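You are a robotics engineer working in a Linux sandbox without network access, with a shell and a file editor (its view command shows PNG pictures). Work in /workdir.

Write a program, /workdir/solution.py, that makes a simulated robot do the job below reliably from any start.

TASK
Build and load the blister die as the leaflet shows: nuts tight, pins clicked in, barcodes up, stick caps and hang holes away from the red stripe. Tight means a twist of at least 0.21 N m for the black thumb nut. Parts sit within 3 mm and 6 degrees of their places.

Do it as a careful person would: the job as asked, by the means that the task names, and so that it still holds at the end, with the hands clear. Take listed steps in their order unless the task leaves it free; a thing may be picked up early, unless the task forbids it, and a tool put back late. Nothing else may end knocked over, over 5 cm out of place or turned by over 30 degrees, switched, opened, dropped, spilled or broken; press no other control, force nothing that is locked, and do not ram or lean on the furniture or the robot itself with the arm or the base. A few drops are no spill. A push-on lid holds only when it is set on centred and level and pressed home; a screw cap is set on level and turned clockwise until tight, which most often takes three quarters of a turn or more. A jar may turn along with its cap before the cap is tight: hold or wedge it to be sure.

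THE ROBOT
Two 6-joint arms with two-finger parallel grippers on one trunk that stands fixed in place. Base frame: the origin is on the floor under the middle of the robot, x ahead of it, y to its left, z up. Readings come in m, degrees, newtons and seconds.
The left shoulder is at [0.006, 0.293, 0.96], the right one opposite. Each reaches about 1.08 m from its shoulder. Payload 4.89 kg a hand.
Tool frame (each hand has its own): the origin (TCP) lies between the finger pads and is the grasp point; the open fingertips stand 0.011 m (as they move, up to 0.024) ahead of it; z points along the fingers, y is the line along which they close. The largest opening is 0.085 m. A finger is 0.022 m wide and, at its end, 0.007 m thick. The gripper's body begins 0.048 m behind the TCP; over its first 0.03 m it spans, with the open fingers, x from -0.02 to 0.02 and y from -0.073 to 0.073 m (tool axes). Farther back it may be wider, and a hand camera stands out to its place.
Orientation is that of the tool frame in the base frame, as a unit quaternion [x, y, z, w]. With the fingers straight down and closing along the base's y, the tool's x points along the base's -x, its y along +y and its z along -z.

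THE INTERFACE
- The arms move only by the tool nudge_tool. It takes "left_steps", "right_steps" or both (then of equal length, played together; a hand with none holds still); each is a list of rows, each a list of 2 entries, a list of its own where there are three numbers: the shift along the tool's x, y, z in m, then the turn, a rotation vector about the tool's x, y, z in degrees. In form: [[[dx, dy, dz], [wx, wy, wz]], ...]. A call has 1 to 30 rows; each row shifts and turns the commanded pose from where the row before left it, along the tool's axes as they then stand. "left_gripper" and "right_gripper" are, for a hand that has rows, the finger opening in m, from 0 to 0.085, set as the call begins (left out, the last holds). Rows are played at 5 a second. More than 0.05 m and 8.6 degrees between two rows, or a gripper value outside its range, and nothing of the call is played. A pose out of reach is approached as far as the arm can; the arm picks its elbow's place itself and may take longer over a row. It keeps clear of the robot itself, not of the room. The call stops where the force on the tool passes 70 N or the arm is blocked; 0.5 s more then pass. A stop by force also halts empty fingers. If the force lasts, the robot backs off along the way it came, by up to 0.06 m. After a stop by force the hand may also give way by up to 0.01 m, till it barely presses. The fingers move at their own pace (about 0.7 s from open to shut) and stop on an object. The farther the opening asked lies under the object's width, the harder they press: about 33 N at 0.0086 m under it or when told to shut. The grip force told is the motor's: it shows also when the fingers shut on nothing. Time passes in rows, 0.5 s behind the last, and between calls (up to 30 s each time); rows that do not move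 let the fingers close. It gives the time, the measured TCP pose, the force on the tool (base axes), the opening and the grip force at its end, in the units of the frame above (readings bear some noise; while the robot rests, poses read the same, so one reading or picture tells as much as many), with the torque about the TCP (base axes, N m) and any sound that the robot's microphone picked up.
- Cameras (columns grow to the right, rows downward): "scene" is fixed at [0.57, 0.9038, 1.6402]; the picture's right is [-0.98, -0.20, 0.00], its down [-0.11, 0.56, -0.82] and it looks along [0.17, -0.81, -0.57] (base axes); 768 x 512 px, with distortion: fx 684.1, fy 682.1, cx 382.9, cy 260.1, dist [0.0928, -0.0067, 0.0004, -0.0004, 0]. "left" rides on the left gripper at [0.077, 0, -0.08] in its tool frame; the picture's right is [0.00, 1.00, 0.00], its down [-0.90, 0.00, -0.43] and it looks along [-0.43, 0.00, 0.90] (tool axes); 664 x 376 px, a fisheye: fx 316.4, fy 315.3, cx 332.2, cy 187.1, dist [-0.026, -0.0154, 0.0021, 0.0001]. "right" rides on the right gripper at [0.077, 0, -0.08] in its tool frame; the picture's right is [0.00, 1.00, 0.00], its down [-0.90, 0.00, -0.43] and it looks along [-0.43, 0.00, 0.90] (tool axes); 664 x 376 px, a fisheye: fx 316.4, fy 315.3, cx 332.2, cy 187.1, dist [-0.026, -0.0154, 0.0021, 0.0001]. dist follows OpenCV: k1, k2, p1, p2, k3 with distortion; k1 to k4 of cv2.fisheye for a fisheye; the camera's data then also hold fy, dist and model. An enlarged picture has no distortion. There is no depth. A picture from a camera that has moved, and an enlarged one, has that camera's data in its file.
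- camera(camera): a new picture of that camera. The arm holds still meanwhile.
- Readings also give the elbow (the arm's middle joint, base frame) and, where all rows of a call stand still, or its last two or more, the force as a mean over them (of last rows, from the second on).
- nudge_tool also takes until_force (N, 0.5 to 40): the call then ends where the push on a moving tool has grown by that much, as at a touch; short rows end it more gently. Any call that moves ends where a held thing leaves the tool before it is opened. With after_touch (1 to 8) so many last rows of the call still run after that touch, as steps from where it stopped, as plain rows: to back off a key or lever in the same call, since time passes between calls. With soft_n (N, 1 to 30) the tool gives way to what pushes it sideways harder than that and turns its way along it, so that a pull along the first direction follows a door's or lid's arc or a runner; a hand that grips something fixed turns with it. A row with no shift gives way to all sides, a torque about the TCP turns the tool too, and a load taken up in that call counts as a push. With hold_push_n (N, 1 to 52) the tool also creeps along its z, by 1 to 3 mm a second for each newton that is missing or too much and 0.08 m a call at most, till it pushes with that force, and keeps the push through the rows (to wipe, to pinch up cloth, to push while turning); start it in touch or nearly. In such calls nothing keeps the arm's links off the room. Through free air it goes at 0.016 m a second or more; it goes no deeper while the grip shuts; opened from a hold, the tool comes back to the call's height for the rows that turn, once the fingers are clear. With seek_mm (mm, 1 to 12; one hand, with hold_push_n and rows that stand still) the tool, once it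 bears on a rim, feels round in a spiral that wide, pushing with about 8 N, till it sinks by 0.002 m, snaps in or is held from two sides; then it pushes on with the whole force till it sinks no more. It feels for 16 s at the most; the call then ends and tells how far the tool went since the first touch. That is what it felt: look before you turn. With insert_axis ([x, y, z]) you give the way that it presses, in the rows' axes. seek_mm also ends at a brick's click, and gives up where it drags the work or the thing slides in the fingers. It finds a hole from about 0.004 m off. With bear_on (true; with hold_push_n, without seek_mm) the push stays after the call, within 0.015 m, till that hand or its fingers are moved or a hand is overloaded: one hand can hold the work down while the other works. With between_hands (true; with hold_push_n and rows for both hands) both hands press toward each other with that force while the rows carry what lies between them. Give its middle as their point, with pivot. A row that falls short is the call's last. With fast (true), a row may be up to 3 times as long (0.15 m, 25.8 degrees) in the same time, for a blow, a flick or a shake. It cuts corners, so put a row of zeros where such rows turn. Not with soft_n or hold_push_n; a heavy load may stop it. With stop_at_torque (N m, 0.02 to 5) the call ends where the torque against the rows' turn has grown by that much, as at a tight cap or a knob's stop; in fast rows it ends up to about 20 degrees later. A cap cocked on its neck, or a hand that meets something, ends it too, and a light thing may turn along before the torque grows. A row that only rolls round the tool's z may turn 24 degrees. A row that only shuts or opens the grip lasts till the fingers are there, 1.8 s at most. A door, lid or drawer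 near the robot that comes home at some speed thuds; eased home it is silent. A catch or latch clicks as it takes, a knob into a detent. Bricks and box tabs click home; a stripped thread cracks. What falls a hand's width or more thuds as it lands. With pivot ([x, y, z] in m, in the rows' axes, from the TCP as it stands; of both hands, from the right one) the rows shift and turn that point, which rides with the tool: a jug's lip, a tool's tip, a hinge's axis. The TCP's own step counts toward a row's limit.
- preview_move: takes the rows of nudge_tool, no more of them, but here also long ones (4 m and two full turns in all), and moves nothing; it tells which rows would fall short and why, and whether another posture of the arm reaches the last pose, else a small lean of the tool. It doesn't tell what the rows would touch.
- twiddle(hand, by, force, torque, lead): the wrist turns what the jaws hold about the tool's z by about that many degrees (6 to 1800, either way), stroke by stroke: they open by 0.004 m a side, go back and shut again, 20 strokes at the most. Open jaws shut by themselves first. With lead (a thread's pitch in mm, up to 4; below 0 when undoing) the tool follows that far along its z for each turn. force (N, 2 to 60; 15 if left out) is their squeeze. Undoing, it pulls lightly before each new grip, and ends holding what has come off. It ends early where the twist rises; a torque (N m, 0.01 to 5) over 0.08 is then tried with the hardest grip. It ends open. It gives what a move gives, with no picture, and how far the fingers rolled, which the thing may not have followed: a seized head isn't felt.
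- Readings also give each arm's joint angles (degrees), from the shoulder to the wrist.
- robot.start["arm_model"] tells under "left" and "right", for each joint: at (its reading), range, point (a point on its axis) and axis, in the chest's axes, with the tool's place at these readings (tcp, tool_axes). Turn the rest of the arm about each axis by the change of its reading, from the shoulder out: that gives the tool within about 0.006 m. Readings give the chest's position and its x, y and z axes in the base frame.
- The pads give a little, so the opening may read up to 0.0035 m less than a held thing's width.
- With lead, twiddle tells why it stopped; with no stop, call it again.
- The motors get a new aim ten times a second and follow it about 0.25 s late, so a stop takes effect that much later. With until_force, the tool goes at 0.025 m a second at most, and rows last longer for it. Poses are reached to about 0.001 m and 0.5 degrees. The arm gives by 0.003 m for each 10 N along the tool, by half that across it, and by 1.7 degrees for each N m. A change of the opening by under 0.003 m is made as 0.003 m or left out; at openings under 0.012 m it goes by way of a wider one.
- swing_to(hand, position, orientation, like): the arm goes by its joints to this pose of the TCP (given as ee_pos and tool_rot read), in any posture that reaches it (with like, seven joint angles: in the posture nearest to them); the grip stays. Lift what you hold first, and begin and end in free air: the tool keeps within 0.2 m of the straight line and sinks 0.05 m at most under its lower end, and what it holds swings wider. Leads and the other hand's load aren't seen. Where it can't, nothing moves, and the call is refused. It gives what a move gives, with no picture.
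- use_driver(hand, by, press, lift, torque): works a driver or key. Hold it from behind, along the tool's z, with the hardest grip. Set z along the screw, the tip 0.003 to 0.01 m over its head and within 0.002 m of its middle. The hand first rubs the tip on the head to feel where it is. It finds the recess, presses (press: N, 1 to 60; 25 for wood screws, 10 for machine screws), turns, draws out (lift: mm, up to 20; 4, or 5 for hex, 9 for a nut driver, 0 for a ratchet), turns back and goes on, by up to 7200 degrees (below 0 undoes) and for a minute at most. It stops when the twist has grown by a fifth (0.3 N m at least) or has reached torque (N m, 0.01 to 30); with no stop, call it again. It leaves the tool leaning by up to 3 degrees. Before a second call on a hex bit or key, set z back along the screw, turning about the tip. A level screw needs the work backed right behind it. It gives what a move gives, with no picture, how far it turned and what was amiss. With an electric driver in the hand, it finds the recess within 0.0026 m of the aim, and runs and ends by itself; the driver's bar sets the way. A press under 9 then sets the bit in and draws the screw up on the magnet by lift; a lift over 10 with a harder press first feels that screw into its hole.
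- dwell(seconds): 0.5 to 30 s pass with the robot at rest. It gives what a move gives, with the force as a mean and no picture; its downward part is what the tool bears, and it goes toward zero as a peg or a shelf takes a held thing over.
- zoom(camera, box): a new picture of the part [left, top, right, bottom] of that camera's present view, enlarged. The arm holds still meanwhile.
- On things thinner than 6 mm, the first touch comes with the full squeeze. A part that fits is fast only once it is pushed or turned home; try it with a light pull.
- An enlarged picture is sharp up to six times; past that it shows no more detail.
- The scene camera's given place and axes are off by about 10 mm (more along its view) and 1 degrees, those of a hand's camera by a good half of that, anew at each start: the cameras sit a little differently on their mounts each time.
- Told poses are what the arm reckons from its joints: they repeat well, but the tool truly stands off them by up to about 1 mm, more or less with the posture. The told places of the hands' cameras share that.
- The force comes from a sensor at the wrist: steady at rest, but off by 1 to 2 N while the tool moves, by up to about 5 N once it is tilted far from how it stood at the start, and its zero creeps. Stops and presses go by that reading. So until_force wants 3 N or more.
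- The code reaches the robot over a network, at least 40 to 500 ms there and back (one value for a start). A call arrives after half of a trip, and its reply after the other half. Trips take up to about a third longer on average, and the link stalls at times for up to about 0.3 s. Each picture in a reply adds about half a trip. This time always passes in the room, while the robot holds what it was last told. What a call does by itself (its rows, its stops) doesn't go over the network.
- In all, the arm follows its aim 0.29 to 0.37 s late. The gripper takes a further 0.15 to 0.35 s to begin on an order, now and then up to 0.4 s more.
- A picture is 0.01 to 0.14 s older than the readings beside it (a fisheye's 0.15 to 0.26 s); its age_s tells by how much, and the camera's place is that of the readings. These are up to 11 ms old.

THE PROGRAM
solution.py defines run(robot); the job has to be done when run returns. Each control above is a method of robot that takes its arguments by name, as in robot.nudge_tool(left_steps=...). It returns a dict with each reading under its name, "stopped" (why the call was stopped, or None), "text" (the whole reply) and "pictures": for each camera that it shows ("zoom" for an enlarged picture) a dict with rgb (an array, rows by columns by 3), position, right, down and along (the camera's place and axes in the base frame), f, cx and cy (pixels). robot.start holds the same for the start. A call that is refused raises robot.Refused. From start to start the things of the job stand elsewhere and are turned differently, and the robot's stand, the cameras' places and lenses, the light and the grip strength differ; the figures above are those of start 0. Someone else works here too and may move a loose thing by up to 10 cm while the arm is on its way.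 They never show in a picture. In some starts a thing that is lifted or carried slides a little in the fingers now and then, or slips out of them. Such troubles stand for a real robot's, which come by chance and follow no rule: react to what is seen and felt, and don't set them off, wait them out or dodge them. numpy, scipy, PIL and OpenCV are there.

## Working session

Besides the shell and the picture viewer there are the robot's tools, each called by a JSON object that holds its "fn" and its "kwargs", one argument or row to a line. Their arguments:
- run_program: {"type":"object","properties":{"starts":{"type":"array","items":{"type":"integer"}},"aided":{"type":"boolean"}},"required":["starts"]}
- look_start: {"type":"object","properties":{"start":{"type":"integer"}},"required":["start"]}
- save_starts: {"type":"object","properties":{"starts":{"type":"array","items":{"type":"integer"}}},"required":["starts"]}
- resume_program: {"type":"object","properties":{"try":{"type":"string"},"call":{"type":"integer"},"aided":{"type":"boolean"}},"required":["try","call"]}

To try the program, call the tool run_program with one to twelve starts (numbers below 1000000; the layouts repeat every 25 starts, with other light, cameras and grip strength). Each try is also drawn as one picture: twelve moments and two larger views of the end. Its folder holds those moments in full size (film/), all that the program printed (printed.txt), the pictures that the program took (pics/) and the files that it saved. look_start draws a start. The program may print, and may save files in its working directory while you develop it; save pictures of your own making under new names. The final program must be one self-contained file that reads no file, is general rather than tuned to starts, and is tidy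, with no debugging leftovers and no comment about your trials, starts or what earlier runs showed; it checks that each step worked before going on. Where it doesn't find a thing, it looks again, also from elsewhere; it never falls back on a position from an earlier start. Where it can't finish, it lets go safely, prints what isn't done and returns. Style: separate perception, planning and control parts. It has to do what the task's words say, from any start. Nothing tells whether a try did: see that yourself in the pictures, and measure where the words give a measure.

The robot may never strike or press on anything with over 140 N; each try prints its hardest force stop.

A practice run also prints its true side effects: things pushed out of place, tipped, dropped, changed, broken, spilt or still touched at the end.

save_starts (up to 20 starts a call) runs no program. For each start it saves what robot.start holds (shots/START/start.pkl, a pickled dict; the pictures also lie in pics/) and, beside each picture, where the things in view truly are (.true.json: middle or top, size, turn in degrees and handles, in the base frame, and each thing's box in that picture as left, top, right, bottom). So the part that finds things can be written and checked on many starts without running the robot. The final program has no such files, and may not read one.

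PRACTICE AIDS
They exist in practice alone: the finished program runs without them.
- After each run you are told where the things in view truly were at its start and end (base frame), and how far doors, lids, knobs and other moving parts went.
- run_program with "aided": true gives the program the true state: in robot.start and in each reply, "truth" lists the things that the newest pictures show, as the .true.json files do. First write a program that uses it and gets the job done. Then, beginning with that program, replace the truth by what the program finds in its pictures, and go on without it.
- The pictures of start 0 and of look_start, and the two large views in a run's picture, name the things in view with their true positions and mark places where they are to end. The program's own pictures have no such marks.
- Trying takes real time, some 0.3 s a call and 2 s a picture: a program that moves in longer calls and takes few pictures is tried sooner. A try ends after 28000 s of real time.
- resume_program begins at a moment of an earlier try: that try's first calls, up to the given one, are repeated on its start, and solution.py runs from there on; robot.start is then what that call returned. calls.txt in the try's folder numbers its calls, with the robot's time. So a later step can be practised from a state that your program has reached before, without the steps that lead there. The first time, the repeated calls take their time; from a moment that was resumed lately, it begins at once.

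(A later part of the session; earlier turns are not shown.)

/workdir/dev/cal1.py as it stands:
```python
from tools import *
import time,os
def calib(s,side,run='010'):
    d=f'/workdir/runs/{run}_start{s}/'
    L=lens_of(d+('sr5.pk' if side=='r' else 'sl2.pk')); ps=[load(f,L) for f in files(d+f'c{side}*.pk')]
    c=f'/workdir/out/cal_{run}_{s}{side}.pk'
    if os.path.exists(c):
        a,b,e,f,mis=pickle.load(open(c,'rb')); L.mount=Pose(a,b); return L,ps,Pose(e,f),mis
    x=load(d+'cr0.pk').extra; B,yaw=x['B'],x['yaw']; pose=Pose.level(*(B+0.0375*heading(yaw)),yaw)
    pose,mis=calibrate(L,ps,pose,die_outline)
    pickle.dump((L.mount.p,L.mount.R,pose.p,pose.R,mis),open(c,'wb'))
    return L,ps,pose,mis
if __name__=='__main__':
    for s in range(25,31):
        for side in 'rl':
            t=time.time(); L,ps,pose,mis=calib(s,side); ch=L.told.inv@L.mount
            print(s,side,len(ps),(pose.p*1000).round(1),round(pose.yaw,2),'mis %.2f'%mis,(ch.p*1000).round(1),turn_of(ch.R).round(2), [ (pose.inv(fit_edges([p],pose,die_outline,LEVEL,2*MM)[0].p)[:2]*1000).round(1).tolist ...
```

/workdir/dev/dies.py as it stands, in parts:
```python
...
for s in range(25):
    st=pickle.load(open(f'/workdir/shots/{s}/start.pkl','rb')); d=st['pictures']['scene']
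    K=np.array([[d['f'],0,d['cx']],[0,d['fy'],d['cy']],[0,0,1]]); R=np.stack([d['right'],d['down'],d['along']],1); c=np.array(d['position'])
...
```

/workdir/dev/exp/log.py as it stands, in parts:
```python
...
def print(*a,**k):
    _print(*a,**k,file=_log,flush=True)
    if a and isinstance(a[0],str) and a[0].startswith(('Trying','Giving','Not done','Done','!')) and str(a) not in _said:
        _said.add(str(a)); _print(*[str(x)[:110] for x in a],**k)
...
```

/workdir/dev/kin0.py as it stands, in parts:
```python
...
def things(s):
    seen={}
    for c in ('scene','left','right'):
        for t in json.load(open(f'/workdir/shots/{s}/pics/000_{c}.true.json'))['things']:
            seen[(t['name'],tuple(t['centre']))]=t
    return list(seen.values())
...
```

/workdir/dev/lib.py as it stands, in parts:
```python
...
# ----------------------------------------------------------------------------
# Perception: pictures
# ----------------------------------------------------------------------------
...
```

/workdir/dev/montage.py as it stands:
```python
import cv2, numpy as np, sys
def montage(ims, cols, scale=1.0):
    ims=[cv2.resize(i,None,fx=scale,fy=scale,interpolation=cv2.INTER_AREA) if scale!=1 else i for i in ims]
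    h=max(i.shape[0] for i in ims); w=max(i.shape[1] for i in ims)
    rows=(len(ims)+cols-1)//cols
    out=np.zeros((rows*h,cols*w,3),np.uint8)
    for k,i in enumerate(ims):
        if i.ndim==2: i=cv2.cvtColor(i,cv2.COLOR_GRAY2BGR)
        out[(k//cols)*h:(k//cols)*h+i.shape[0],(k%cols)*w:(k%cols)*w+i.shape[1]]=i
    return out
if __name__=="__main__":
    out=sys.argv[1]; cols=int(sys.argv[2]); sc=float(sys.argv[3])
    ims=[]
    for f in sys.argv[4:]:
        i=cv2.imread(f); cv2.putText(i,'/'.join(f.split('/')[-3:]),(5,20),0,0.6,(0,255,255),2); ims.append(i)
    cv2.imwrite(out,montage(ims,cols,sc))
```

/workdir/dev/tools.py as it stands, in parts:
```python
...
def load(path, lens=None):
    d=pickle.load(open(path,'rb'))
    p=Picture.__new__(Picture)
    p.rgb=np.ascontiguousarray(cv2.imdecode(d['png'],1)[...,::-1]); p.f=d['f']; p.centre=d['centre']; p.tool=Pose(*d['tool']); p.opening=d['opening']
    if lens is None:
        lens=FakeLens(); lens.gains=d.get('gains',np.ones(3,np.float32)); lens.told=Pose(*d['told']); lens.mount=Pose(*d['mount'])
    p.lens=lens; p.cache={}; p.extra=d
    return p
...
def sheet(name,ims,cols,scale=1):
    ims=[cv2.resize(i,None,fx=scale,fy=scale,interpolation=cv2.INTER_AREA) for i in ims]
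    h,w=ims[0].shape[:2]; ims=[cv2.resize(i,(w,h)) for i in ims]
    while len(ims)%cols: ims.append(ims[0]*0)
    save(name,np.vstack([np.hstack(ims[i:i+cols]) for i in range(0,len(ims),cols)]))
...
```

```bash
cd /workdir/dev; cat exp/dbg.py exp/log.py; cat pl1.py st.py bad.sh show.py plan_view.py t7.py t9.py
```

```text
import pickle, time
np.set_printoptions(precision=4, suppress=True, linewidth=200)
def keep(pic, name, **extra):
    ok, buf = cv2.imencode('.jpg', pic.rgb[..., ::-1], [cv2.IMWRITE_JPEG_QUALITY, 98, cv2.IMWRITE_JPEG_SAMPLING_FACTOR, cv2.IMWRITE_JPEG_SAMPLING_FACTOR_444])
    pickle.dump(dict(png=buf, f=pic.f, centre=pic.centre, tool=(pic.tool.p, pic.tool.R), told=(pic.lens.told.p, pic.lens.told.R), mount=(pic.lens.mount.p, pic.lens.mount.R), gains=pic.lens.gains, opening=pic.opening, **extra), open(name + '.pk', 'wb'))
    return pic
def extra_text(arm):
    return [l for l in arm.reply['text'].split('\n') if l.strip() and not l.startswith(('time', 'left', 'right', 'chest', 'truth'))]
def state(arm, tag='', ref=None):
    ref = ref or arm.aim
    d = (arm.pose.p - ref.p)*1000
    print(f"{tag} t={arm.reply['time']} d={d.round(1)} r={turn_of(arm.pose.R@ref.R.T).round(1)} w={arm.opening*1000:.1f} g={arm.read('finger_force')} F={arm.force} T={arm.read('ft_torque')}", extra_text(arm) or '')
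KINDS={k.name:k for k in LOOSE_KINDS+[STANDING_PIN]}
def dump_state(b, name='state'):
    W=b.world; P=lambda p:(p.p,p.R); S=lambda s:(s.middles,s.axes,s.halves)
    d=dict(die=P(W.die), parts=[(p.kind.name,P(p.pose),p.grain,p.state) for p in W.parts], fixtures=[S(s) for s in W.fixtures], backdrop=S(W.backdrop),
           lens={a.side:(P(a.lens.mount),P(a.lens.told),a.lens.gains) for a in (b.right,b.left)}, arm=b.arm.side, time=max(b.right.reply["time"],b.left.reply["time"]))
    pickle.dump(d,open(name+'.st','wb'))
def load_state(b, path):
    d=pickle.load(open(path,'rb')); W=b.world=World(Pose(*d['die']))
    W.parts=[Part(KINDS[n],Pose(*p),g,s) for n,p,g,s in d['parts']]; W.fixtures=[Solid(*s) for s in d['fixtures']]; W.backdrop=Solid(*d['backdrop'])
    for a in (b.right,b.left):
        m,t,g=d['lens'][a.side]; a.lens.mount,a.lens.told,a.lens.gains=Pose(*m),Pose(*t),g
    b.arm=getattr(b,d['arm'])
_look=Arm.look; _n=[0]; TAG=['p']
def _logged_look(self, points=None):
    p=_look(self,points); _n[0]+=1
    keep(p, f'{_n[0]:03d}_{self.side[0]}_{TAG[0]}'); return p
Arm.look=_logged_look
def resume_bench(robot, path):
    now=robot.start; base=pickle.load(open('/workdir/shots/0/start.pkl','rb'))
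    robot.start=base; b=Bench(robot); robot.start=now
    for a in (b.right,b.left): a.reply=now; a.aim=a.pose
    load_state(b,path); return b
import glob
def find_state(robot):
    t=robot.start['time']
    for f in sorted(glob.glob('/workdir/runs/*/*.st'),reverse=True):
        d=pickle.load(open(f,'rb'))
        tt=d.get('time') or float(open(f.rsplit('/',1)[0]+'/calls.txt').read().split('\n')[-2].split()[1])
        if abs(tt-t)<0.051: print('state',f[14:]); return f
def begin(robot):
    if robot.start['time']<1:
        b=Bench(robot); b.survey(); b.use(b.right); dump_state(b,'survey'); return b
    return resume_bench(robot,find_state(robot))
def fmt(P): return f'{(P.p*1000).round(1)} {turn_of(P.R).round(1)}'
def inhand(b,tag):
    load,kind=b.load,b.load.part.kind; TAG[0]='hand_'+tag
    p=b.close_look(kind,b.arm.aim@load.held); P0=p.tool@load.held; keep(p,f'{_n[0]:03d}_{b.arm.side[0]}_{TAG[0]}',kind=kind.name,pose=(P0.p,P0.R)); TAG[0]='p'
    for fr in (np.eye(6)[[0]],IN_THE_GRIP,ANY_WAY):
        P,sh=fit_edges([p],P0,kind.outline,fr,4*MM); print('  inhand',tag,fmt(P0.inv@P),round(sh,2))
def seen(b,kind,P0,tag,frs=(LEVEL,ANY_WAY)):
    TAG[0]='seen_'+tag; p=b.close_look(kind,P0); keep(p,f'{_n[0]:03d}_{b.arm.side[0]}_{TAG[0]}',kind=kind.name,pose=(P0.p,P0.R)); TAG[0]='p'
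    for fr in frs:
        P,sh=fit_edges([p],P0,kind.outline,fr,4*MM); print('  seen',tag,fmt(P0.inv@P),round(sh,2))
def retry(f,*a):
    for i in range(6):
        try: return f(*a)
        except Trouble as t: print('trouble:',t)

import sys, builtins
_log=open('log.txt','w'); _print=builtins.print; _said=set()
def print(*a,**k):
    _print(*a,**k,file=_log,flush=True)
    if a and isinstance(a[0],str) and a[0].startswith(('Trying','Giving','Not done','Done','!')) and str(a) not in _said:
        _said.add(str(a)); _print(*[str(x)[:110] for x in a],**k)
def wrap_method(cls,name,before=None,after=None):
    if not hasattr(cls,name): return
    f=getattr(cls,name)
    def g(self,*a,**k):
        if before: before(self,*a,**k)
        r=f(self,*a,**k)
        if after: after(self,r,*a,**k)
        return r
    setattr(cls,name,g)
def _note(self,r,reply):
    ex=[l[:110] for l in extra_text(self) if 'as much as was asked' not in l and 'amount asked' not in l]
    if ex: print(f"    [{reply['time']}] w={self.opening*1000:.1f} g={self.read('finger_force')}",ex)
wrap_method(Arm,'note',after=_note)
def brief(arm,tag,ref):
    d=(arm.pose.p-ref.p)*1000
    print(f"  {tag} t={arm.reply['time']} d={d.round(1)} r={turn_of(arm.pose.R@ref.R.T).round(1)} w={arm.opening*1000:.1f} g={arm.read('finger_force')} F={arm.force}")
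REF=[None]
wrap_method(Arm,'feel_down',after=lambda s,r,tool,*a,**k: (REF.__setitem__(0,tool),brief(s,'feel',tool)))
wrap_method(Arm,'seek',after=lambda s,r,*a,**k: brief(s,'seek',REF[0]))
wrap_method(Arm,'can_follow',after=lambda s,r,*a,**k: r or print('  preview says no',s.reply['time']))
def _take0(b,part,stance):
    W=b.world
    print(f"take {part.kind.name} {b.arm.side} t={b.arm.reply['time']} pic={_n[0]} at {(W.die.inv(part.pose.p)*1000).round()} yaw {part.pose.yaw:.0f} lean {stance.tool.lean:.0f} w {stance.grip.width*1000:.1f} cost {stance.grip.cost:.1f}+{stance.cost:.1f}")
def inhand(b,tag):
    load,kind=b.load,b.load.part.kind; TAG[0]='hand_'+tag
    p=b.close_look(kind,b.arm.aim@load.held); P0=p.tool@load.held; keep(p,f'{_n[0]:03d}_{b.arm.side[0]}_{TAG[0]}',kind=kind.name,pose=(P0.p,P0.R)); TAG[0]='p'
    out=[]
    for fr in (np.eye(6)[[0]],IN_THE_GRIP):
        P,sh=fit_edges([p],P0,kind.outline,fr,4*MM); D=P0.inv@P; out.append(f'x={D.p[0]*1000:.1f} z={D.p[2]*1000:.1f} p={turn_of(D.R)[1]:.1f} ({sh:.2f})')
    print('  inhand',_n[0],f"w={b.arm.opening*1000:.1f} g={b.arm.read('finger_force')}",*out)
wrap_method(Bench,'shut_on',before=_take0)
wrap_method(Bench,'take',after=lambda b,r,*a: inhand(b,'lift') if r else print('  take: plan anew',b.arm.reply['time'],_n[0]))
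wrap_method(Bench,'check_load',after=lambda b,r: inhand(b,'over'))
def _confirm(j,part):
    b=j.bench; kind=part.kind; P0=part.pose
    TAG[0]='seen'; p=b.close_look(kind,P0); keep(p,f'{_n[0]:03d}_{b.arm.side[0]}_{TAG[0]}',kind=kind.name,pose=(P0.p,P0.R)); TAG[0]='p'
    out=[]
    for fr in (LEVEL,LEVEL_ANY_HEIGHT):
        f=b.world.refit(p,part,fr); D=P0.inv@f.pose; out.append(f'{(D.p*1000).round(1)} {D.yaw:.1f} ({f.share:.2f} {f.sight:.2f})')
    print('  seen',_n[0],kind.name,*out)
wrap_method(Job,'confirm',before=_confirm)
TW=[]
wrap_method(Arm,'roll',after=lambda a,r,angle,*x,**k: TW.append(int(round(a.twist*100))) if angle==3.0 else None)
wrap_method(Job,'draw_up',before=lambda j,idle: TW.clear(),after=lambda j,r,idle: print('  draw_up',r,idle,TW,'z',round((j.arm.pose.p[2]-0.752)*1000,1)))
wrap_method(Job,'regrip',after=lambda j,r,*a: print('  regrip',round(j.arm.opening*1000,1),j.arm.read('finger_force'),'z',round((j.arm.pose.p[2]-0.752)*1000,1)))
def _persist(j,r,action,*a):
    dump_state(j.bench,f"t{int(max(j.bench.right.reply['time'],j.bench.left.reply['time'])):04d}")
    print('=',action.__name__,r,j.arm.reply['time'])
wrap_method(Job,'persist',after=_persist)
wrap_method(Bench,'survey',after=lambda b,r: (dump_state(b,'survey'),print('survey',b.world.die.p,{k.name:b.world.missing(k) for k in LOOSE_KINDS if b.world.missing(k)})))
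wrap_method(Bench,'search',before=lambda b,k: print('search',k.name,'pic',_n[0]))
wrap_method(Bench,'miss',before=lambda b,p: print('miss',p.kind.name,(b.world.die.inv(p.pose.p)*1000).round(),'pic',_n[0]))
wrap_method(Bench,'lay_down',before=lambda b: print('lay down at',(b.world.die.inv(b.load.target.pose.p)*1000).round()))
from ev1 import *
import time,sys
START=pickle.load(open('/workdir/shots/0/start.pkl','rb'))
class A:
    def __init__(s,side): s.reach=Reach(START,side); s.side=side
R,L=A('right'),A('left')
DIES={s:(x,y) for (x,y),ss in {(.855,-.2):(0,1,3,9,16,17,19,21,22,23),(.805,-.25):(2,4,5,7,11,12,14,20),(.805,-.2):(6,8,13,15,24),(.805,-.3):(10,),(.905,-.2):(18,)}.items() for s in ss}
def truth_world(s):
    W=World(Pose.level(*DIES[s],0.752))
    for k,P in truth_of(s):
        if k is BOARD: P=P@Pose.level(-0.006,0,0)
        if k.perch: P=P.at_height(W.heights(k)[0])
        W.parts.append(Part(k,P))
        if k.perch: W.fixtures.append(k.perch.at(P))
    wall = Solid.of((mm(0,-220,0), mm(200,220,300)))
    far=max([W.die.inv(q.solid.corners)[:,0].max() for q in W.parts if abs(W.die.inv(q.pose.p)[1])<0.2]+[0.16])+0.01
    W.backdrop=wall.at(W.die@Pose(vec(far,0,-0.012),turn(vec(0,18,0))))
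    return W
SEATS=[(PIN,None) for h in RACK_HOLES]+[(RISER,Pose.level(*(h+mm(0,0,24)))) for h in STUDS]+[(BOARD,Pose.level(0,0,0.034))]+[(NUT,Pose.level(*(h+mm(0,0,58)))) for h in STUDS[:1]]\
  +[(STANDING_PIN,Pose.level(*(h+mm(0,0,34)))) for h in PIN_HOLES]+[(BLISTER,Pose.level(*(h+mm(0,0,39.5)))) for h in NESTS]+[(STICK,Pose.level(*(h+mm(0,0,41)))) for h in NESTS]+[(CARD,Pose.level(*(h+mm(0,0,40.3)))) for h in NESTS]
if __name__=='__main__':
  for s in map(int,sys.argv[1:]):
    W=truth_world(s); out=[]; t0=time.time(); holes=list(RACK_HOLES)
    for kind,seat in SEATS:
        goals=[W.die@seat] if seat else [W.die@Pose(h+mm(0,0,3.5),PIN_UPRIGHT.R) for h in holes]
        tg=[Site(R.reach,W,kind,g,exact=True) for g in goals]
        src={p:Site(R.reach,W,kind,p.pose,p) for p in W.loose(kind)}; n=kind.name.split()[-1][:3]
        if not src: continue
        for k,tgt in enumerate(tg):
            good=[x for x in [(plan_transfer(src[p],tgt),p) for p in src] if x[0]]
            if good: break
        if good:
            pl,p=min(good,key=lambda x:x[0].cost)
            if pl.cost>4.5: out.append(f'{n}{pl.cost:.1f}')
        else:
            k=0
            for p in src:
                t=time.time(); r=plan_relay([R.reach,L.reach],W,p,tg)
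                if r:
                    tr=plan_transfer(Site(r.reach,W,kind,p.pose,p),r)
                    out.append(f'{n}[{"r" if r.reach is R.reach else "l"}{tr.cost:.1f} {time.time()-t:.0f}s]'); break
            else: out.append(f'{n}[FAIL {(W.die.inv(p.pose.p)*1000).round()[:2]} {p.pose.yaw:.0f}]')
        goal=goals[k]; p.pose=goal; p.state='home'
        if kind is PIN: holes.pop(k); p.kind=STANDING_PIN; p.pose=Pose(goal.p-mm(0,0,3.5),np.eye(3)); p.state='loose'
        if kind in(BLISTER,STICK,CARD): p.pose=p.pose.raised(-0.0045 if kind is not STICK else -0.024)
    print(s,W.die.p[:2],'%.0fs'%(time.time()-t0),' '.join(out),flush=True)
from ev1 import *
KINDS={k.name:k for k in LOOSE_KINDS+[STANDING_PIN]}
def load_world(path):
    d=pickle.load(open(path,'rb')); W=World(Pose(*d['die']))
    W.parts=[Part(KINDS[n],Pose(*p),g,s) for n,p,g,s in d['parts']]; W.fixtures=[Solid(*s) for s in d['fixtures']]; W.backdrop=Solid(*d['backdrop'])
    lens={}
    for side,(m,t,g) in d['lens'].items():
        L=Lens.__new__(Lens); L.mount,L.told,L.gains=Pose(*m),Pose(*t),g; lens[side[0]]=L
    return W,lens
def pics_of(d,lens,pat='*'):
    return [load(f,lens[f.split('/')[-1][4]]) for f in sorted(glob.glob(f'{d}/[0-9][0-9][0-9]_{pat}.pk'))]
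def crop(p,point,size=120,out=240):
    u,v=p.project(point); return cv2.resize(cv2.getRectSubPix(p.rgb,(size,size),(float(u),float(v))),(out,out),interpolation=cv2.INTER_CUBIC)
#!/bin/bash
# prints the steps with trouble
for d in "$@"; do echo == $d; cut -c1-165 /workdir/runs/$d/log.txt | grep -v "regrip" | awk '/^=/{ if (bad) printf "%s", buf $0 "\n"; buf=""; bad=0; next} {buf=buf $0 "\n"} /Trying|Giving|preview|search|stopped in row [0-9]* .(right|left) hand.: the [hf]/{bad=1} END{if (bad) printf "%s", buf}' | sed 's/; the commanded pose.*//' | head -${N:-40}; done
from st import *
import sys
# usage: show.py rundir cols scale pattern...
d='/workdir/runs/'+sys.argv[1]; ims=[]
for pat in sys.argv[4:]:
    for f in sorted(glob.glob(f'{d}/{pat}*.pk')):
        p=load(f); im=p.rgb.copy()
        if 'kind' in p.extra:
            k={**KINDS,'base plate':DIE}[p.extra['kind']]; im=draw(p,Pose(*p.extra['pose']),k.outline)
        im=cv2.resize(im,(664,664)); cv2.putText(im,f.split('/')[-1][:-3],(5,25),0,0.8,(255,255,255),2); ims.append(im)
sheet('a.png',ims,int(sys.argv[2]),float(sys.argv[3]))
from pl1 import *
def view(W,x0=-250,x1=240,y0=-330,y1=330,k=1.1,extra=()):
    im=np.full((int((x1-x0)*k),int((y1-y0)*k),3),(60,110,70),np.uint8)
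    def box(s,col):
        for c in W.die.inv(s.corners).reshape(-1,8,3):
            uv=np.stack([(y1-c[:,1]*1000)*k,(x1-c[:,0]*1000)*k],1).astype(np.int32)
            cv2.fillConvexPoly(im,cv2.convexHull(uv),col)
    for f in W.fixtures: box(f,(110,110,110))
    for p in W.parts:
        col={PIN:(250,200,0),NUT:(0,0,0),CARD:(230,230,230),BLISTER:(170,200,220),BOARD:(200,150,90),RISER:(110,60,50)}.get(p.kind,(220,220,60))
        box(p.solid,col)
    for f in W.fixtures[1:]:
        for c in W.die.inv(f.corners).reshape(-1,8,3):
            uv=np.stack([(y1-c[:,1]*1000)*k,(x1-c[:,0]*1000)*k],1).astype(np.int32); cv2.polylines(im,[cv2.convexHull(uv)],True,(255,0,0))
    return im
if __name__=='__main__':
    ims=[]
    for s in map(int,sys.argv[1:]):
        im=view(truth_world(s)); cv2.putText(im,str(s),(5,30),0,1,(255,255,255),2); ims.append(im)
    sheet('a.png',ims,3,0.75)
from st import *
run=sys.argv[1]
W0,lens=load_world(f'/workdir/runs/{run}/survey.st')
for k,l in lens.items(): d=l.told.inv@l.mount; print(k,d.p*1000,turn_of(d.R))
W=World(W0.die)
for f in files(f'/workdir/runs/{run}/*.pk')[1:18]:
    p=load(f,lens[f.split('/')[-1][4]])
    before=set(W.parts); W.observe(p)
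    s=lambda ps:[(q.kind.name[-5:],(W.die.inv(q.pose.p)*1000).round()[:2].tolist()) for q in ps]
    print(f[-12:],'+',s(set(W.parts)-before),'-',s(before-set(W.parts)))
    if '_l_' in f: print('    ',[(W.die.inv(t.pose.p).round(3).tolist(),round(t.share,2),round(t.sight,2)) for g in patch_guesses(p,RISER,TABLE+.024) for t in [fit_part(p,RISER,g[0],8*MM)]])
from st import *
import time
ims=[]
def state_at(run,t):
    fs=sorted(glob.glob(f'/workdir/runs/{run}/t*.st')); return [f for f in fs if int(f[-7:-3])<=t][-1]
for run,lo,hi,t in (('020_start50',123,173,1400),('020_start51',122,153,1500),('020_start52',118,170,1400)):
    W,lens=load_world(state_at(run,t)); print(run,[(q.kind.name[:5],q.state[0]) for q in W.parts if q.kind.family is PIN]); t0=time.time()
    for n in range(lo,hi):
        f=glob.glob(f'/workdir/runs/{run}/{n:03d}_*.pk')[0]; p=load(f,lens[f.split('/')[-1][4]])
        for L in W.unexplained_brass(p):
            im=crop(p,L[0],int(0.08*p.f/np.linalg.norm(p.pose.p-L[0])),130); cv2.putText(im,f'{run[-2:]} {n}',(3,14),0,0.45,(255,255,255),1); ims.append(im)
    print((time.time()-t0)/(hi-lo))
print(len(ims)); sheet('a.png',ims[:96],12)
```

```bash
cd /workdir; ls runs | tail -12; ls runs/020_start53 | grep -v "\.pk\|\.st"; cat dev/exp/m5.py; cat runs/021*/printed.txt | cut -c1-170 | head -40; grep -A8 "take card\|take blister\|take glue" runs/020_start53/log.txt | cut -c1-170 | tail -48
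```

```text
017_start39
018_start25
019_start25
020_start50
020_start51
020_start52
020_start53
020_start54
020_start55
020_start56
020_start57
021_start53
calls.txt
film
film.png
log.txt
pics
printed.txt
solution.py

def run(robot):
    b=begin(robot); W=b.world; R=b.right; job=Job(b)
    def pull(hole,tag):
        seat=job.seat(hole,34); site=Site(R.reach,W,STANDING_PIN,seat,[p for p in W.parts if p.pose.gap(seat)[0]<0.003][0])
        st=next(filter(None,(site.stance(g) for g in site.grips))); tool=st.tool
        b.travel(tool.raised(0.05),0.018); R.settle(tool.raised(0.02)); R.move(tool,speed=0.03,rest=1); R.set_fingers(0.0)
        for k in range(4):
            R.play([R.aim.raised(0.0008)],rest=3); state(R,f'{tag} pull{k}',tool)
        R.move(tool,rest=1); R.set_fingers(0.018); R.rise(0.05)
        return st
    def press(hole,st,forces):
        seat=job.seat(hole,34); tilt=st.tool.lean
        tool=Pose(seat.p+UP*(19*MM+3.2*MM*np.tan(np.radians(tilt))),st.tool.R).backed(fingertip(0.0))
        R.move(tool.raised(0.03),opening=0.0,speed=0.1,rest=3); R.settle(tool.raised(0.009))
        R.feel_down(tool.raised(-0.003),5.0); state(R,f'touch tilt {tilt:.0f}',tool)
        for k in range(forces):
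            R.play([R.aim.raised(-0.0015)],rest=3); state(R,f'push{k}',tool)
            if R.force[2]>50: break
        R.move(R.aim.at_height(tool.p[2]+0.03),speed=0.05)
    st=pull(PIN_HOLES[0],'snapped')
    st=pull(PIN_HOLES[1],'silent')
    press(PIN_HOLES[1],st,16)
    pull(PIN_HOLES[1],'after')
state 020_start53/t0980.st
snapped pull0 t=994.5 d=[-0.1 -0.7  0.1] r=[-0.2  0.5  0.4] w=12.0 g=43.1 F=[ 0.   0.9 -1.1] T=[-0.1, 0.0, 0.0] ['stops so far: 1, the hardest at 70 N']
snapped pull1 t=996.3 d=[-0.1 -0.7  0.1] r=[-0.2  0.5  0.4] w=12.0 g=42.5 F=[-0.6  1.1 -1.7] T=[-0.12, 0.02, 0.0] ['stops so far: 1, the hardest at 70 N']
snapped pull2 t=998.0 d=[-0.1 -0.7  0.1] r=[-0.2  0.6  0.4] w=12.0 g=42.9 F=[-0.7  0.8 -4.5] T=[-0.08, 0.03, 0.0] ['stops so far: 1, the hardest at 70 N']
snapped pull3 t=999.8 d=[ 0.  -0.7  0.1] r=[-0.2  0.6  0.4] w=12.0 g=43.0 F=[-1.   1.1 -7.5] T=[-0.09, 0.06, 0.0] ['stops so far: 1, the hardest at 70 N']
silent pull0 t=1019.6 d=[-0.3 -0.6  0.8] r=[-0.2  0.1  0.3] w=12.0 g=42.5 F=[-0.6 -0.1  1.4] T=[-0.18, 0.02, -0.04] ['stops so far: 1, the hardest at 70 N']
silent pull1 t=1021.4 d=[-0.3 -0.7  0.8] r=[-0.2  0.1  0.3] w=12.0 g=42.8 F=[-0.4  0.5 -0.9] T=[-0.12, 0.04, -0.03] ['stops so far: 1, the hardest at 70 N']
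silent pull2 t=1023.1 d=[-0.2 -0.7  0.8] r=[-0.2  0.2  0.3] w=12.0 g=42.8 F=[-0.8  0.9 -3.7] T=[-0.14, 0.06, -0.03] ['stops so far: 1, the hardest at 70 N']
silent pull3 t=1024.9 d=[-0.2 -0.7  0.9] r=[-0.2  0.2  0.3] w=12.0 g=42.4 F=[-1.5  0.8 -6.5] T=[-0.12, 0.04, -0.03] ['stops so far: 1, the hardest at 70 N']
touch tilt 10 t=1039.7 d=[ 0.8 -0.4 -0.4] r=[-0.1 -0.  -0.3] w=0.0 g=32.6 F=[0.1 1.6 4. ] T=[-0.12, 0.07, -0.02] ['stops so far: 1, the hardest at 70 N']
push0 t=1041.4 d=[ 0.8 -0.4 -0.6] r=[-0.2 -0.1 -0.3] w=0.0 g=33.0 F=[-1.2  0.7  7.5] T=[-0.16, 0.09, -0.02] ['stops so far: 1, the hardest at 70 N']
push1 t=1043.2 d=[ 0.6 -0.4 -0.7] r=[-0.2 -0.2 -0.3] w=0.0 g=32.8 F=[-1.7  0.8  9.1] T=[-0.18, 0.09, -0.03] ['stops so far: 1, the hardest at 70 N']
push2 t=1044.9 d=[ 0.7 -0.4 -0.7] r=[-0.2 -0.2 -0.3] w=0.0 g=33.1 F=[-2.6  0.4 12.2] T=[-0.16, 0.11, -0.03] ['stops so far: 1, the hardest at 70 N']
push3 t=1046.6 d=[ 0.7 -0.5 -0.7] r=[-0.2 -0.2 -0.3] w=0.0 g=33.0 F=[-3.   0.4 13.9] T=[-0.18, 0.14, -0.03] ['stops so far: 1, the hardest at 70 N']
push4 t=1048.4 d=[ 0.5 -0.5 -0.7] r=[-0.1 -0.4 -0.3] w=0.0 g=32.7 F=[-1.8  0.  16.9] T=[-0.23, 0.05, -0.04] ['stops so far: 1, the hardest at 70 N']
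push5 t=1050.1 d=[ 0.6 -0.5 -0.8] r=[-0.1 -0.3 -0.3] w=0.0 g=33.0 F=[-4.3  0.  18.7] T=[-0.18, 0.14, -0.03] ['stops so far: 1, the hardest at 70 N']
push6 t=1051.8 d=[ 0.6 -0.5 -0.8] r=[-0.1 -0.3 -0.3] w=0.0 g=33.3 F=[-5.5 -0.2 21.9] T=[-0.18, 0.14, -0.03] ['stops so far: 1, the hardest at 70 N']
push7 t=1053.6 d=[ 0.4 -0.5 -0.8] r=[-0.2 -0.5 -0.3] w=0.0 g=33.1 F=[-3.8 -0.7 23.4] T=[-0.2, 0.06, -0.04] ['stops so far: 1, the hardest at 70 N']
push8 t=1055.3 d=[ 0.5 -0.5 -0.8] r=[-0.1 -0.4 -0.3] w=0.0 g=32.5 F=[-6.8 -0.7 26.8] T=[-0.17, 0.17, -0.03] ['stops so far: 1, the hardest at 70 N']
push9 t=1057.1 d=[ 0.4 -0.5 -0.8] r=[-0.2 -0.6 -0.3] w=0.0 g=32.7 F=[-4.6 -1.2 28.3] T=[-0.2, 0.15, -0.04] ['stops so far: 1, the hardest at 70 N']
push10 t=1058.8 d=[ 0.5 -0.5 -0.9] r=[-0.1 -0.5 -0.3] w=0.0 g=32.9 F=[-8.2 -0.9 31.5] T=[-0.2, 0.19, -0.03] ['stops so far: 1, the hardest at 70 N']
push11 t=1060.5 d=[ 0.4 -0.5 -0.9] r=[-0.1 -0.7 -0.3] w=0.0 g=32.8 F=[-6.3 -1.4 33.2] T=[-0.23, 0.12, -0.04] ['stops so far: 1, the hardest at 70 N']
push12 t=1062.3 d=[ 0.4 -0.5 -0.9] r=[-0.1 -0.9 -0.3] w=0.0 g=33.1 F=[-7.  -1.4 36.6] T=[-0.25, 0.15, -0.04] ['stops so far: 1, the hardest at 70 N']
push13 t=1064.0 d=[ 0.4 -0.5 -0.9] r=[-0.1 -0.9 -0.3] w=0.0 g=33.1 F=[-7.4 -1.9 38. ] T=[-0.19, 0.13, -0.04] ['stops so far: 1, the hardest at 70 N']
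push14 t=1065.8 d=[ 0.3 -0.5 -0.9] r=[-0.1 -1.  -0.3] w=0.0 g=33.0 F=[-8.  -1.8 41.3] T=[-0.23, 0.16, -0.05] ['stops so far: 1, the hardest at 70 N']
push15 t=1067.5 d=[ 0.3 -0.5 -0.9] r=[-0.1 -1.  -0.3] w=0.0 g=33.5 F=[-8.5 -1.9 42.9] T=[-0.24, 0.15, -0.04] ['stops so far: 1, the hardest at 70 N']
after pull0 t=1082.6 d=[-0.5 -0.7  0.3] r=[-0.3  0.2  0.3] w=12.0 g=42.7 F=[-0.9 -1.3  1.1] T=[-0.24, 0.05, -0.04] ['stops so far: 1, the hardest at 70 N']
after pull1 t=1084.3 d=[-0.5 -0.7  0.3] r=[-0.3  0.2  0.3] w=12.0 g=43.3 F=[-0.8 -1.4  1.1] T=[-0.25, 0.07, -0.04] ['stops so far: 1, the hardest at 70 N']
after pull2 t=1086.0 d=[-0.5 -0.7  0.3] r=[-0.4  0.3  0.3] w=12.0 g=43.1 F=[-0.6 -1.1 -0.4] T=[-0.28, 0.03, -0.05] ['stops so far: 1, the hardest at 70 N']
after pull3 t=1087.8 d=[-0.5 -0.6  0.3] r=[-0.4  0.3  0.3] w=12.0 g=43.1 F=[-0.3 -1.5 -2.1] T=[-0.23, 0.03, -0.04] ['stops so far: 1, the hardest at 70 N']
take blister right t=1174.6 pic=128 at [ -90. -211.   19.] yaw 16 lean 0 w 50.0 cost 0.0+0.1
  feel t=1177.1 d=[-0.3  0.5 -0.2] r=[0.1 0.2 0.1] w=56.0 g=0.0 F=[0.1 0.5 0.8]
  inhand 129 w=46.4 g=1.5 x=0.5 z=0.0 p=0.0 (0.24) x=-0.3 z=-6.3 p=1.1 (0.78)
  inhand 130 w=46.4 g=1.7 x=0.6 z=0.0 p=0.0 (0.14) x=-0.1 z=-6.4 p=-0.0 (0.50)
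  feel t=1193.1 d=[-0.5  0.3  0.3] r=[ 0.1  0.3 -0. ] w=46.4 g=1.9 F=[0.  0.8 0.9]
  seen 131 blister [-1.   0.9  0. ] 0.0 (0.69 1.00) [-1.2  0.9  0.5] 0.0 (0.75 1.00)
= load_blister True 1197.8
take blister right t=1209.5 pic=133 at [  47. -514.   19.] yaw 29 lean 0 w 50.0 cost 0.0+0.3
  feel t=1212.0 d=[ 0.2 -0.5 -0.9] r=[ 0.  0. -0.] w=56.4 g=0.0 F=[0.1 0.8 1. ]
miss blister [  47. -514.   19.] pic 133
Trying again: the fingers didn't shut on a blister as they should
take blister right t=1232.2 pic=136 at [  47. -513.   19.] yaw 29 lean 0 w 50.0 cost 0.0+0.3
  feel t=1234.7 d=[-0.3 -0.4 -0.2] r=[ 0.  0. -0.] w=55.6 g=0.0 F=[0.2 0.1 0.9]
  inhand 137 w=46.4 g=1.9 x=-0.1 z=-0.0 p=0.0 (0.24) x=0.7 z=-6.8 p=0.1 (0.79)
  inhand 138 w=46.4 g=2.0 x=-0.2 z=-0.0 p=0.0 (0.15) x=0.6 z=-6.5 p=0.3 (0.50)
  feel t=1252.0 d=[ 0.5 -0.7 -0.2] r=[-0.2 -0.2 -0.4] w=46.4 g=1.7 F=[-0.2  0.9  1.3]
  seen 139 blister [ 0.6 -0.2  0. ] -0.3 (0.75 1.00) [ 0.6 -0.2  0.2] -0.3 (0.76 1.00)
= load_blister True 1256.6
take glue stick right t=1268.2 pic=141 at [-131. -398.    0.] yaw -84 lean 0 w 24.0 cost 0.0+0.3
  feel t=1270.7 d=[ 0.5 -0.7 -0.2] r=[ 0.2 -0.1  0.1] w=30.4 g=0.0 F=[0.3 0.5 1.3]
  inhand 142 w=24.0 g=16.2 x=0.1 z=-0.0 p=0.0 (0.86) x=4.0 z=-2.6 p=3.6 (0.78)
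  inhand 143 w=24.0 g=16.1 x=0.1 z=0.0 p=0.0 (0.86) x=3.6 z=-2.3 p=3.4 (0.86)
  feel t=1287.5 d=[-0.4 -0.   0.1] r=[ 0.3  0.  -0. ] w=24.0 g=16.4 F=[0.2 1.  0.6]
  seen 144 glue stick [2.  0.9 0. ] 0.6 (0.87 1.00) [ 3.5  0.9 -2.6] 0.6 (0.90 1.00)
= load_stick True 1292.1
take glue stick right t=1304.2 pic=146 at [-207. -188.    0.] yaw -103 lean 0 w 24.0 cost 0.0+0.5
  feel t=1306.7 d=[ 0.4 -0.7 -0.2] r=[-0.2 -0.1  0.1] w=30.0 g=0.1 F=[0.4 0.5 1.2]
  inhand 147 w=24.0 g=16.4 x=-0.2 z=-0.0 p=0.0 (0.87) x=4.4 z=-3.3 p=3.5 (0.82)
  inhand 148 w=24.0 g=16.2 x=-0.2 z=0.0 p=0.0 (0.83) x=-1.1 z=2.5 p=6.8 (0.88)
  feel t=1323.8 d=[-0.2  0.1 -0.4] r=[-0.1 -0.2  0.3] w=24.0 g=16.6 F=[0.1 0.8 0.7]
  seen 149 glue stick [2.1 1.8 0. ] -0.6 (0.87 1.00) [ 3.6  1.9 -2.5] -0.6 (0.87 1.00)
= load_stick True 1328.4
take card right t=1339.0 pic=151 at [  79. -202.    7.] yaw -5 lean 0 w 58.0 cost 0.0+0.0
  feel t=1341.6 d=[-0.2 -0.1 -0.5] r=[ 0.2 -0.  -0.1] w=64.4 g=0.1 F=[0.3 0.7 0.8]
  inhand 152 w=58.0 g=8.5 x=0.2 z=0.0 p=0.0 (0.92) x=0.3 z=-0.3 p=0.1 (0.93)
  inhand 153 w=58.0 g=9.2 x=0.2 z=0.0 p=0.0 (1.00) x=0.2 z=-0.1 p=0.1 (1.00)
  feel t=1357.0 d=[-0.2 -0.   0.8] r=[-0.1 -0.1  0.2] w=58.0 g=8.9 F=[-0.1  0.9  0.7]
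  seen 154 card [-0.2  0.8  0. ] -0.1 (1.00 1.00) [ 0.1  0.8 -0.5] -0.1 (1.00 1.00)
= load_card True 1361.6
take card right t=1372.4 pic=156 at [ -10. -341.    7.] yaw 17 lean 0 w 58.0 cost 0.0+0.2
  feel t=1374.9 d=[ 0.2  0.4 -0.7] r=[0.3 0.2 0.4] w=64.4 g=0.0 F=[0.1 1.1 1.5]
  inhand 157 w=58.0 g=7.8 x=-0.2 z=0.0 p=0.0 (0.96) x=-0.1 z=-0.4 p=-0.1 (1.00)
  inhand 158 w=58.0 g=8.4 x=-0.2 z=-0.0 p=0.0 (0.96) x=-0.1 z=-0.3 p=-0.2 (1.00)
  feel t=1391.2 d=[-0.3  0.4 -0.7] r=[-0.3  0.2  0.1] w=58.0 g=8.5 F=[-0.4  0.8  1.1]
  seen 159 card [-0.6  1.2  0. ] 0.2 (1.00 0.99) [-0.5  1.2 -0.3] 0.2 (1.00 0.99)
= load_card True 1395.8
```

```bash
cd /workdir/dev; cat tools.py | head -70; cat ev1.py | head -30; ls ../shots | tr '\n' ' '; ls ../shots/3 ../shots/3/pics; python3 -c "
import json
d=json.load(open('/workdir/shots/3/pics/000_scene.true.json'))
print(type(d))
for t in (d if isinstance(d,list) else d.get('things',d)):
    if 'card' in str(t).lower()[:60]: print(t)
"
```

```text
import sys, pickle, glob, json, re, cv2, numpy as np
sys.path.insert(0,'/workdir/dev')
import lib
from lib import *
from montage import montage
np.set_printoptions(precision=4, suppress=True, linewidth=200)
class FakeLens: pass
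def load(path, lens=None):
    d=pickle.load(open(path,'rb'))
    p=Picture.__new__(Picture)
    p.rgb=np.ascontiguousarray(cv2.imdecode(d['png'],1)[...,::-1]); p.f=d['f']; p.centre=d['centre']; p.tool=Pose(*d['tool']); p.opening=d['opening']
    if lens is None:
        lens=FakeLens(); lens.gains=d.get('gains',np.ones(3,np.float32)); lens.told=Pose(*d['told']); lens.mount=Pose(*d['mount'])
    p.lens=lens; p.cache={}; p.extra=d
    return p
def things(s):
    seen={}
    for c in ('scene','left','right'):
        for t in json.load(open(f'/workdir/shots/{s%25}/pics/000_{c}.true.json'))['things']:
            seen[(t['name'],tuple(t['centre']))]=t
    return list(seen.values())
def ortho(pic,x0,x1,y0,y1,z,res):
    xs=np.arange(x1,x0,-res); ys=np.arange(y1,y0,-res)
    X,Y=np.meshgrid(xs,ys,indexing='ij')
    uv=pic.project(np.stack([X,Y,np.full_like(X,z)],-1)).astype(np.float32)
    return cv2.remap(pic.rgb,uv[...,0],uv[...,1],cv2.INTER_LINEAR)
def save(name,rgb): cv2.imwrite('/workdir/out/'+name,rgb[...,::-1] if rgb.ndim==3 else rgb)

def draw(pic,pose,outline,im=None,mask=True):
    im=pic.rgb.copy() if im is None else im
    for e in outline(pose.inv(pic.pose.p)):
        uv=pic.project(pose(e.points))
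        for (u,v),s in zip(uv,pic.shows(uv)):
            cv2.circle(im,(int(u*16),int(v*16)),12,(0,255,255) if s else (255,0,255),-1,cv2.LINE_AA,4)
    return im
def ortho_at(pic,pose,x0,x1,y0,y1,z,res):
    xs=np.arange(x1,x0,-res); ys=np.arange(y1,y0,-res)
    X,Y=np.meshgrid(xs,ys,indexing='ij')
    uv=pic.project(pose(np.stack([X,Y,np.full_like(X,z)],-1))).astype(np.float32)
    return cv2.remap(pic.rgb,uv[...,0],uv[...,1],cv2.INTER_CUBIC)
def group(pattern):
    fs=sorted(glob.glob(pattern),key=lambda f:[int(x) for x in re.findall(r'\d+',f)]); ps=[load(fs[0])]
    return ps+[load(f,ps[0].lens) for f in fs[1:]]
def sheet(name,ims,cols,scale=1):
    ims=[cv2.resize(i,None,fx=scale,fy=scale,interpolation=cv2.INTER_AREA) for i in ims]
    h,w=ims[0].shape[:2]; ims=[cv2.resize(i,(w,h)) for i in ims]
    while len(ims)%cols: ims.append(ims[0]*0)
    save(name,np.vstack([np.hstack(ims[i:i+cols]) for i in range(0,len(ims),cols)]))
def lens_of(path):
    d=pickle.load(open(path,'rb')); L=Lens.__new__(Lens); L.told=Pose(*d['told']); L.mount=Pose(*d['mount']); L.gains=np.ones(3,np.float32)
    L.balance(load(path,L)); return L
def files(pattern): return sorted(glob.glob(pattern),key=lambda f:[int(x) for x in re.findall(r'\d+',f)])
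def residuals(pics_poses,outline,width=1.5*MM):
    """per edge group: list of (model point, outward, signed residual mm (found edge further outward = +))"""
    out={}
    for p,pose in pics_poses:
        for k,e in enumerate(outline(pose.inv(p.pose.p))):
            for sel in np.array_split(np.arange(len(e.points)),1):
                m=match_edges(p,pose,[e],width)
                if not m.found.any(): continue
                pts=m.points[m.found]; idx=[np.argmin(np.linalg.norm(e.points-q,axis=1)) for q in pts]
                o=e.outward[idx]; o=o/np.linalg.norm(o,axis=1,keepdims=True)
                gain=((p.project(pose(pts+1e-4*o))-p.project(pose(pts)))*m.normals[m.found]).sum(1)/0.1
                out.setdefault(k,[]).append(np.c_[pts*1000,o,-m.misses(pose)/gain])
    return {k:np.vstack(v) for k,v in out.items()}
from cal1 import *
KN={'nest board':BOARD,'riser bar':RISER,'trial blister':BLISTER,'trial glue stick':STICK,'trial card':CARD,'guide pin':PIN,'black thumb nut':NUT}
import collections
def truth_of(s):
    out=[]
    for t in things(s):
        k=KN[t['name']]; out.append((k,Pose.level(*t['centre'][:2],TABLE+k.height,t['yaw']+(0 if k is PIN else 90))@Pose.level(-0.0055*(k is PIN),0,0)))
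    return out
ims=[]
def snap(p,k,P):
    if k is BLISTER: return
    u,v=p.project(P.p); size=60 if k.small else 400
    im=cv2.resize(cv2.getRectSubPix(p.rgb,(size,size),(float(u),float(v))),(250,250),interpolation=cv2.INTER_CUBIC)
    for e in k.outline(P.inv(p.pose.p)):
        for q in (p.project(P(e.points))-(u,v))*250/size+124.5: cv2.circle(im,tuple((q*16).astype(int)),12,(0,255,255),-1,cv2.LINE_AA,4)
    ims.append(im)
if __name__=='__main__':
  lib.GOOD_SHARE=0.35
  stat=collections.defaultdict(list); tt=collections.Counter()
  for s in range(25,31):
    T=truth_of(s)
    for side,pat in (('r','sr*'),('l','sl*'),('r','h_*')):
        L,_,die,_=calib(s,side)
        def allowed(p): q=die.inv(p); return -0.25<q[0]<0.21 and -0.65<q[1]<0.55
        for f in files(f'/workdir/runs/010_start{s}/{pat}.pk'):
            p=load(f,L)
            for k in LOOSE_KINDS:
                t0=time.time(); F=find_parts(p,k,TABLE+k.height,allowed); tt[k.name]+=time.time()-t0; tt['n']+=1/7
                mine=[P for kk,P in T if kk is k]; hit=set()
                for pose,sh in F:
0 1 10 11 12 13 14 15 16 17 18 19 2 20 21 22 23 24 3 4 5 6 7 8 9 ../shots/3:
pics
start.pkl

../shots/3/pics:
000_left.json
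000_left.png
000_left.true.json
000_right.json
000_right.png
000_right.true.json
000_scene.json
000_scene.png
000_scene.true.json
<class 'dict'>
{'name': 'trial card', 'centre': [0.934, -0.402, 0.758], 'size': [0.058, 0.15, 0.001], 'yaw': -95.0, 'tilt': 0, 'foot_top_z': [0.758, 0.759], 'box': [464, 271, 548, 320]}
{'name': 'trial card', 'centre': [0.845, -0.541, 0.758], 'size': [0.058, 0.15, 0.001], 'yaw': -73.0, 'tilt': 0, 'foot_top_z': [0.758, 0.759], 'box': [498, 327, 572, 400]}
```

```bash
cd /workdir/dev; cat > t10.py <<'E'
from tools import *
ims=[]
for s in range(25):
    best={}
    for c in ('scene','left','right'):
        im=cv2.imread(f'/workdir/shots/{s}/pics/000_{c}.png')[...,::-1]
        d=pickle.load(open(f'/workdir/shots/{s}/start.pkl','rb'))['pictures'][c]['rgb']
        for t in json.load(open(f'/workdir/shots/{s}/pics/000_{c}.true.json'))['things']:
            if t['name']=='trial card':
                l,tp,r,b=t['box']; a=(r-l)*(b-tp)*(3 if c=='scene' else 1)
                k=tuple(t['centre'])
                if a>best.get(k,(0,))[0]:
                    h=max(r-l,b-tp)
                    best[k]=(a,cv2.resize(cv2.getRectSubPix(np.ascontiguousarray(d),(h,h),((l+r)/2,(tp+b)/2)),(130,130),interpolation=cv2.INTER_CUBIC))
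    for a,im in best.values():
        cv2.putText(im,str(s),(3,14),0,0.5,(255,0,0),1); ims.append(im)
print(len(ims)); sheet('a.png',ims,10)
E
python3 t10.py
```

```text
50
```

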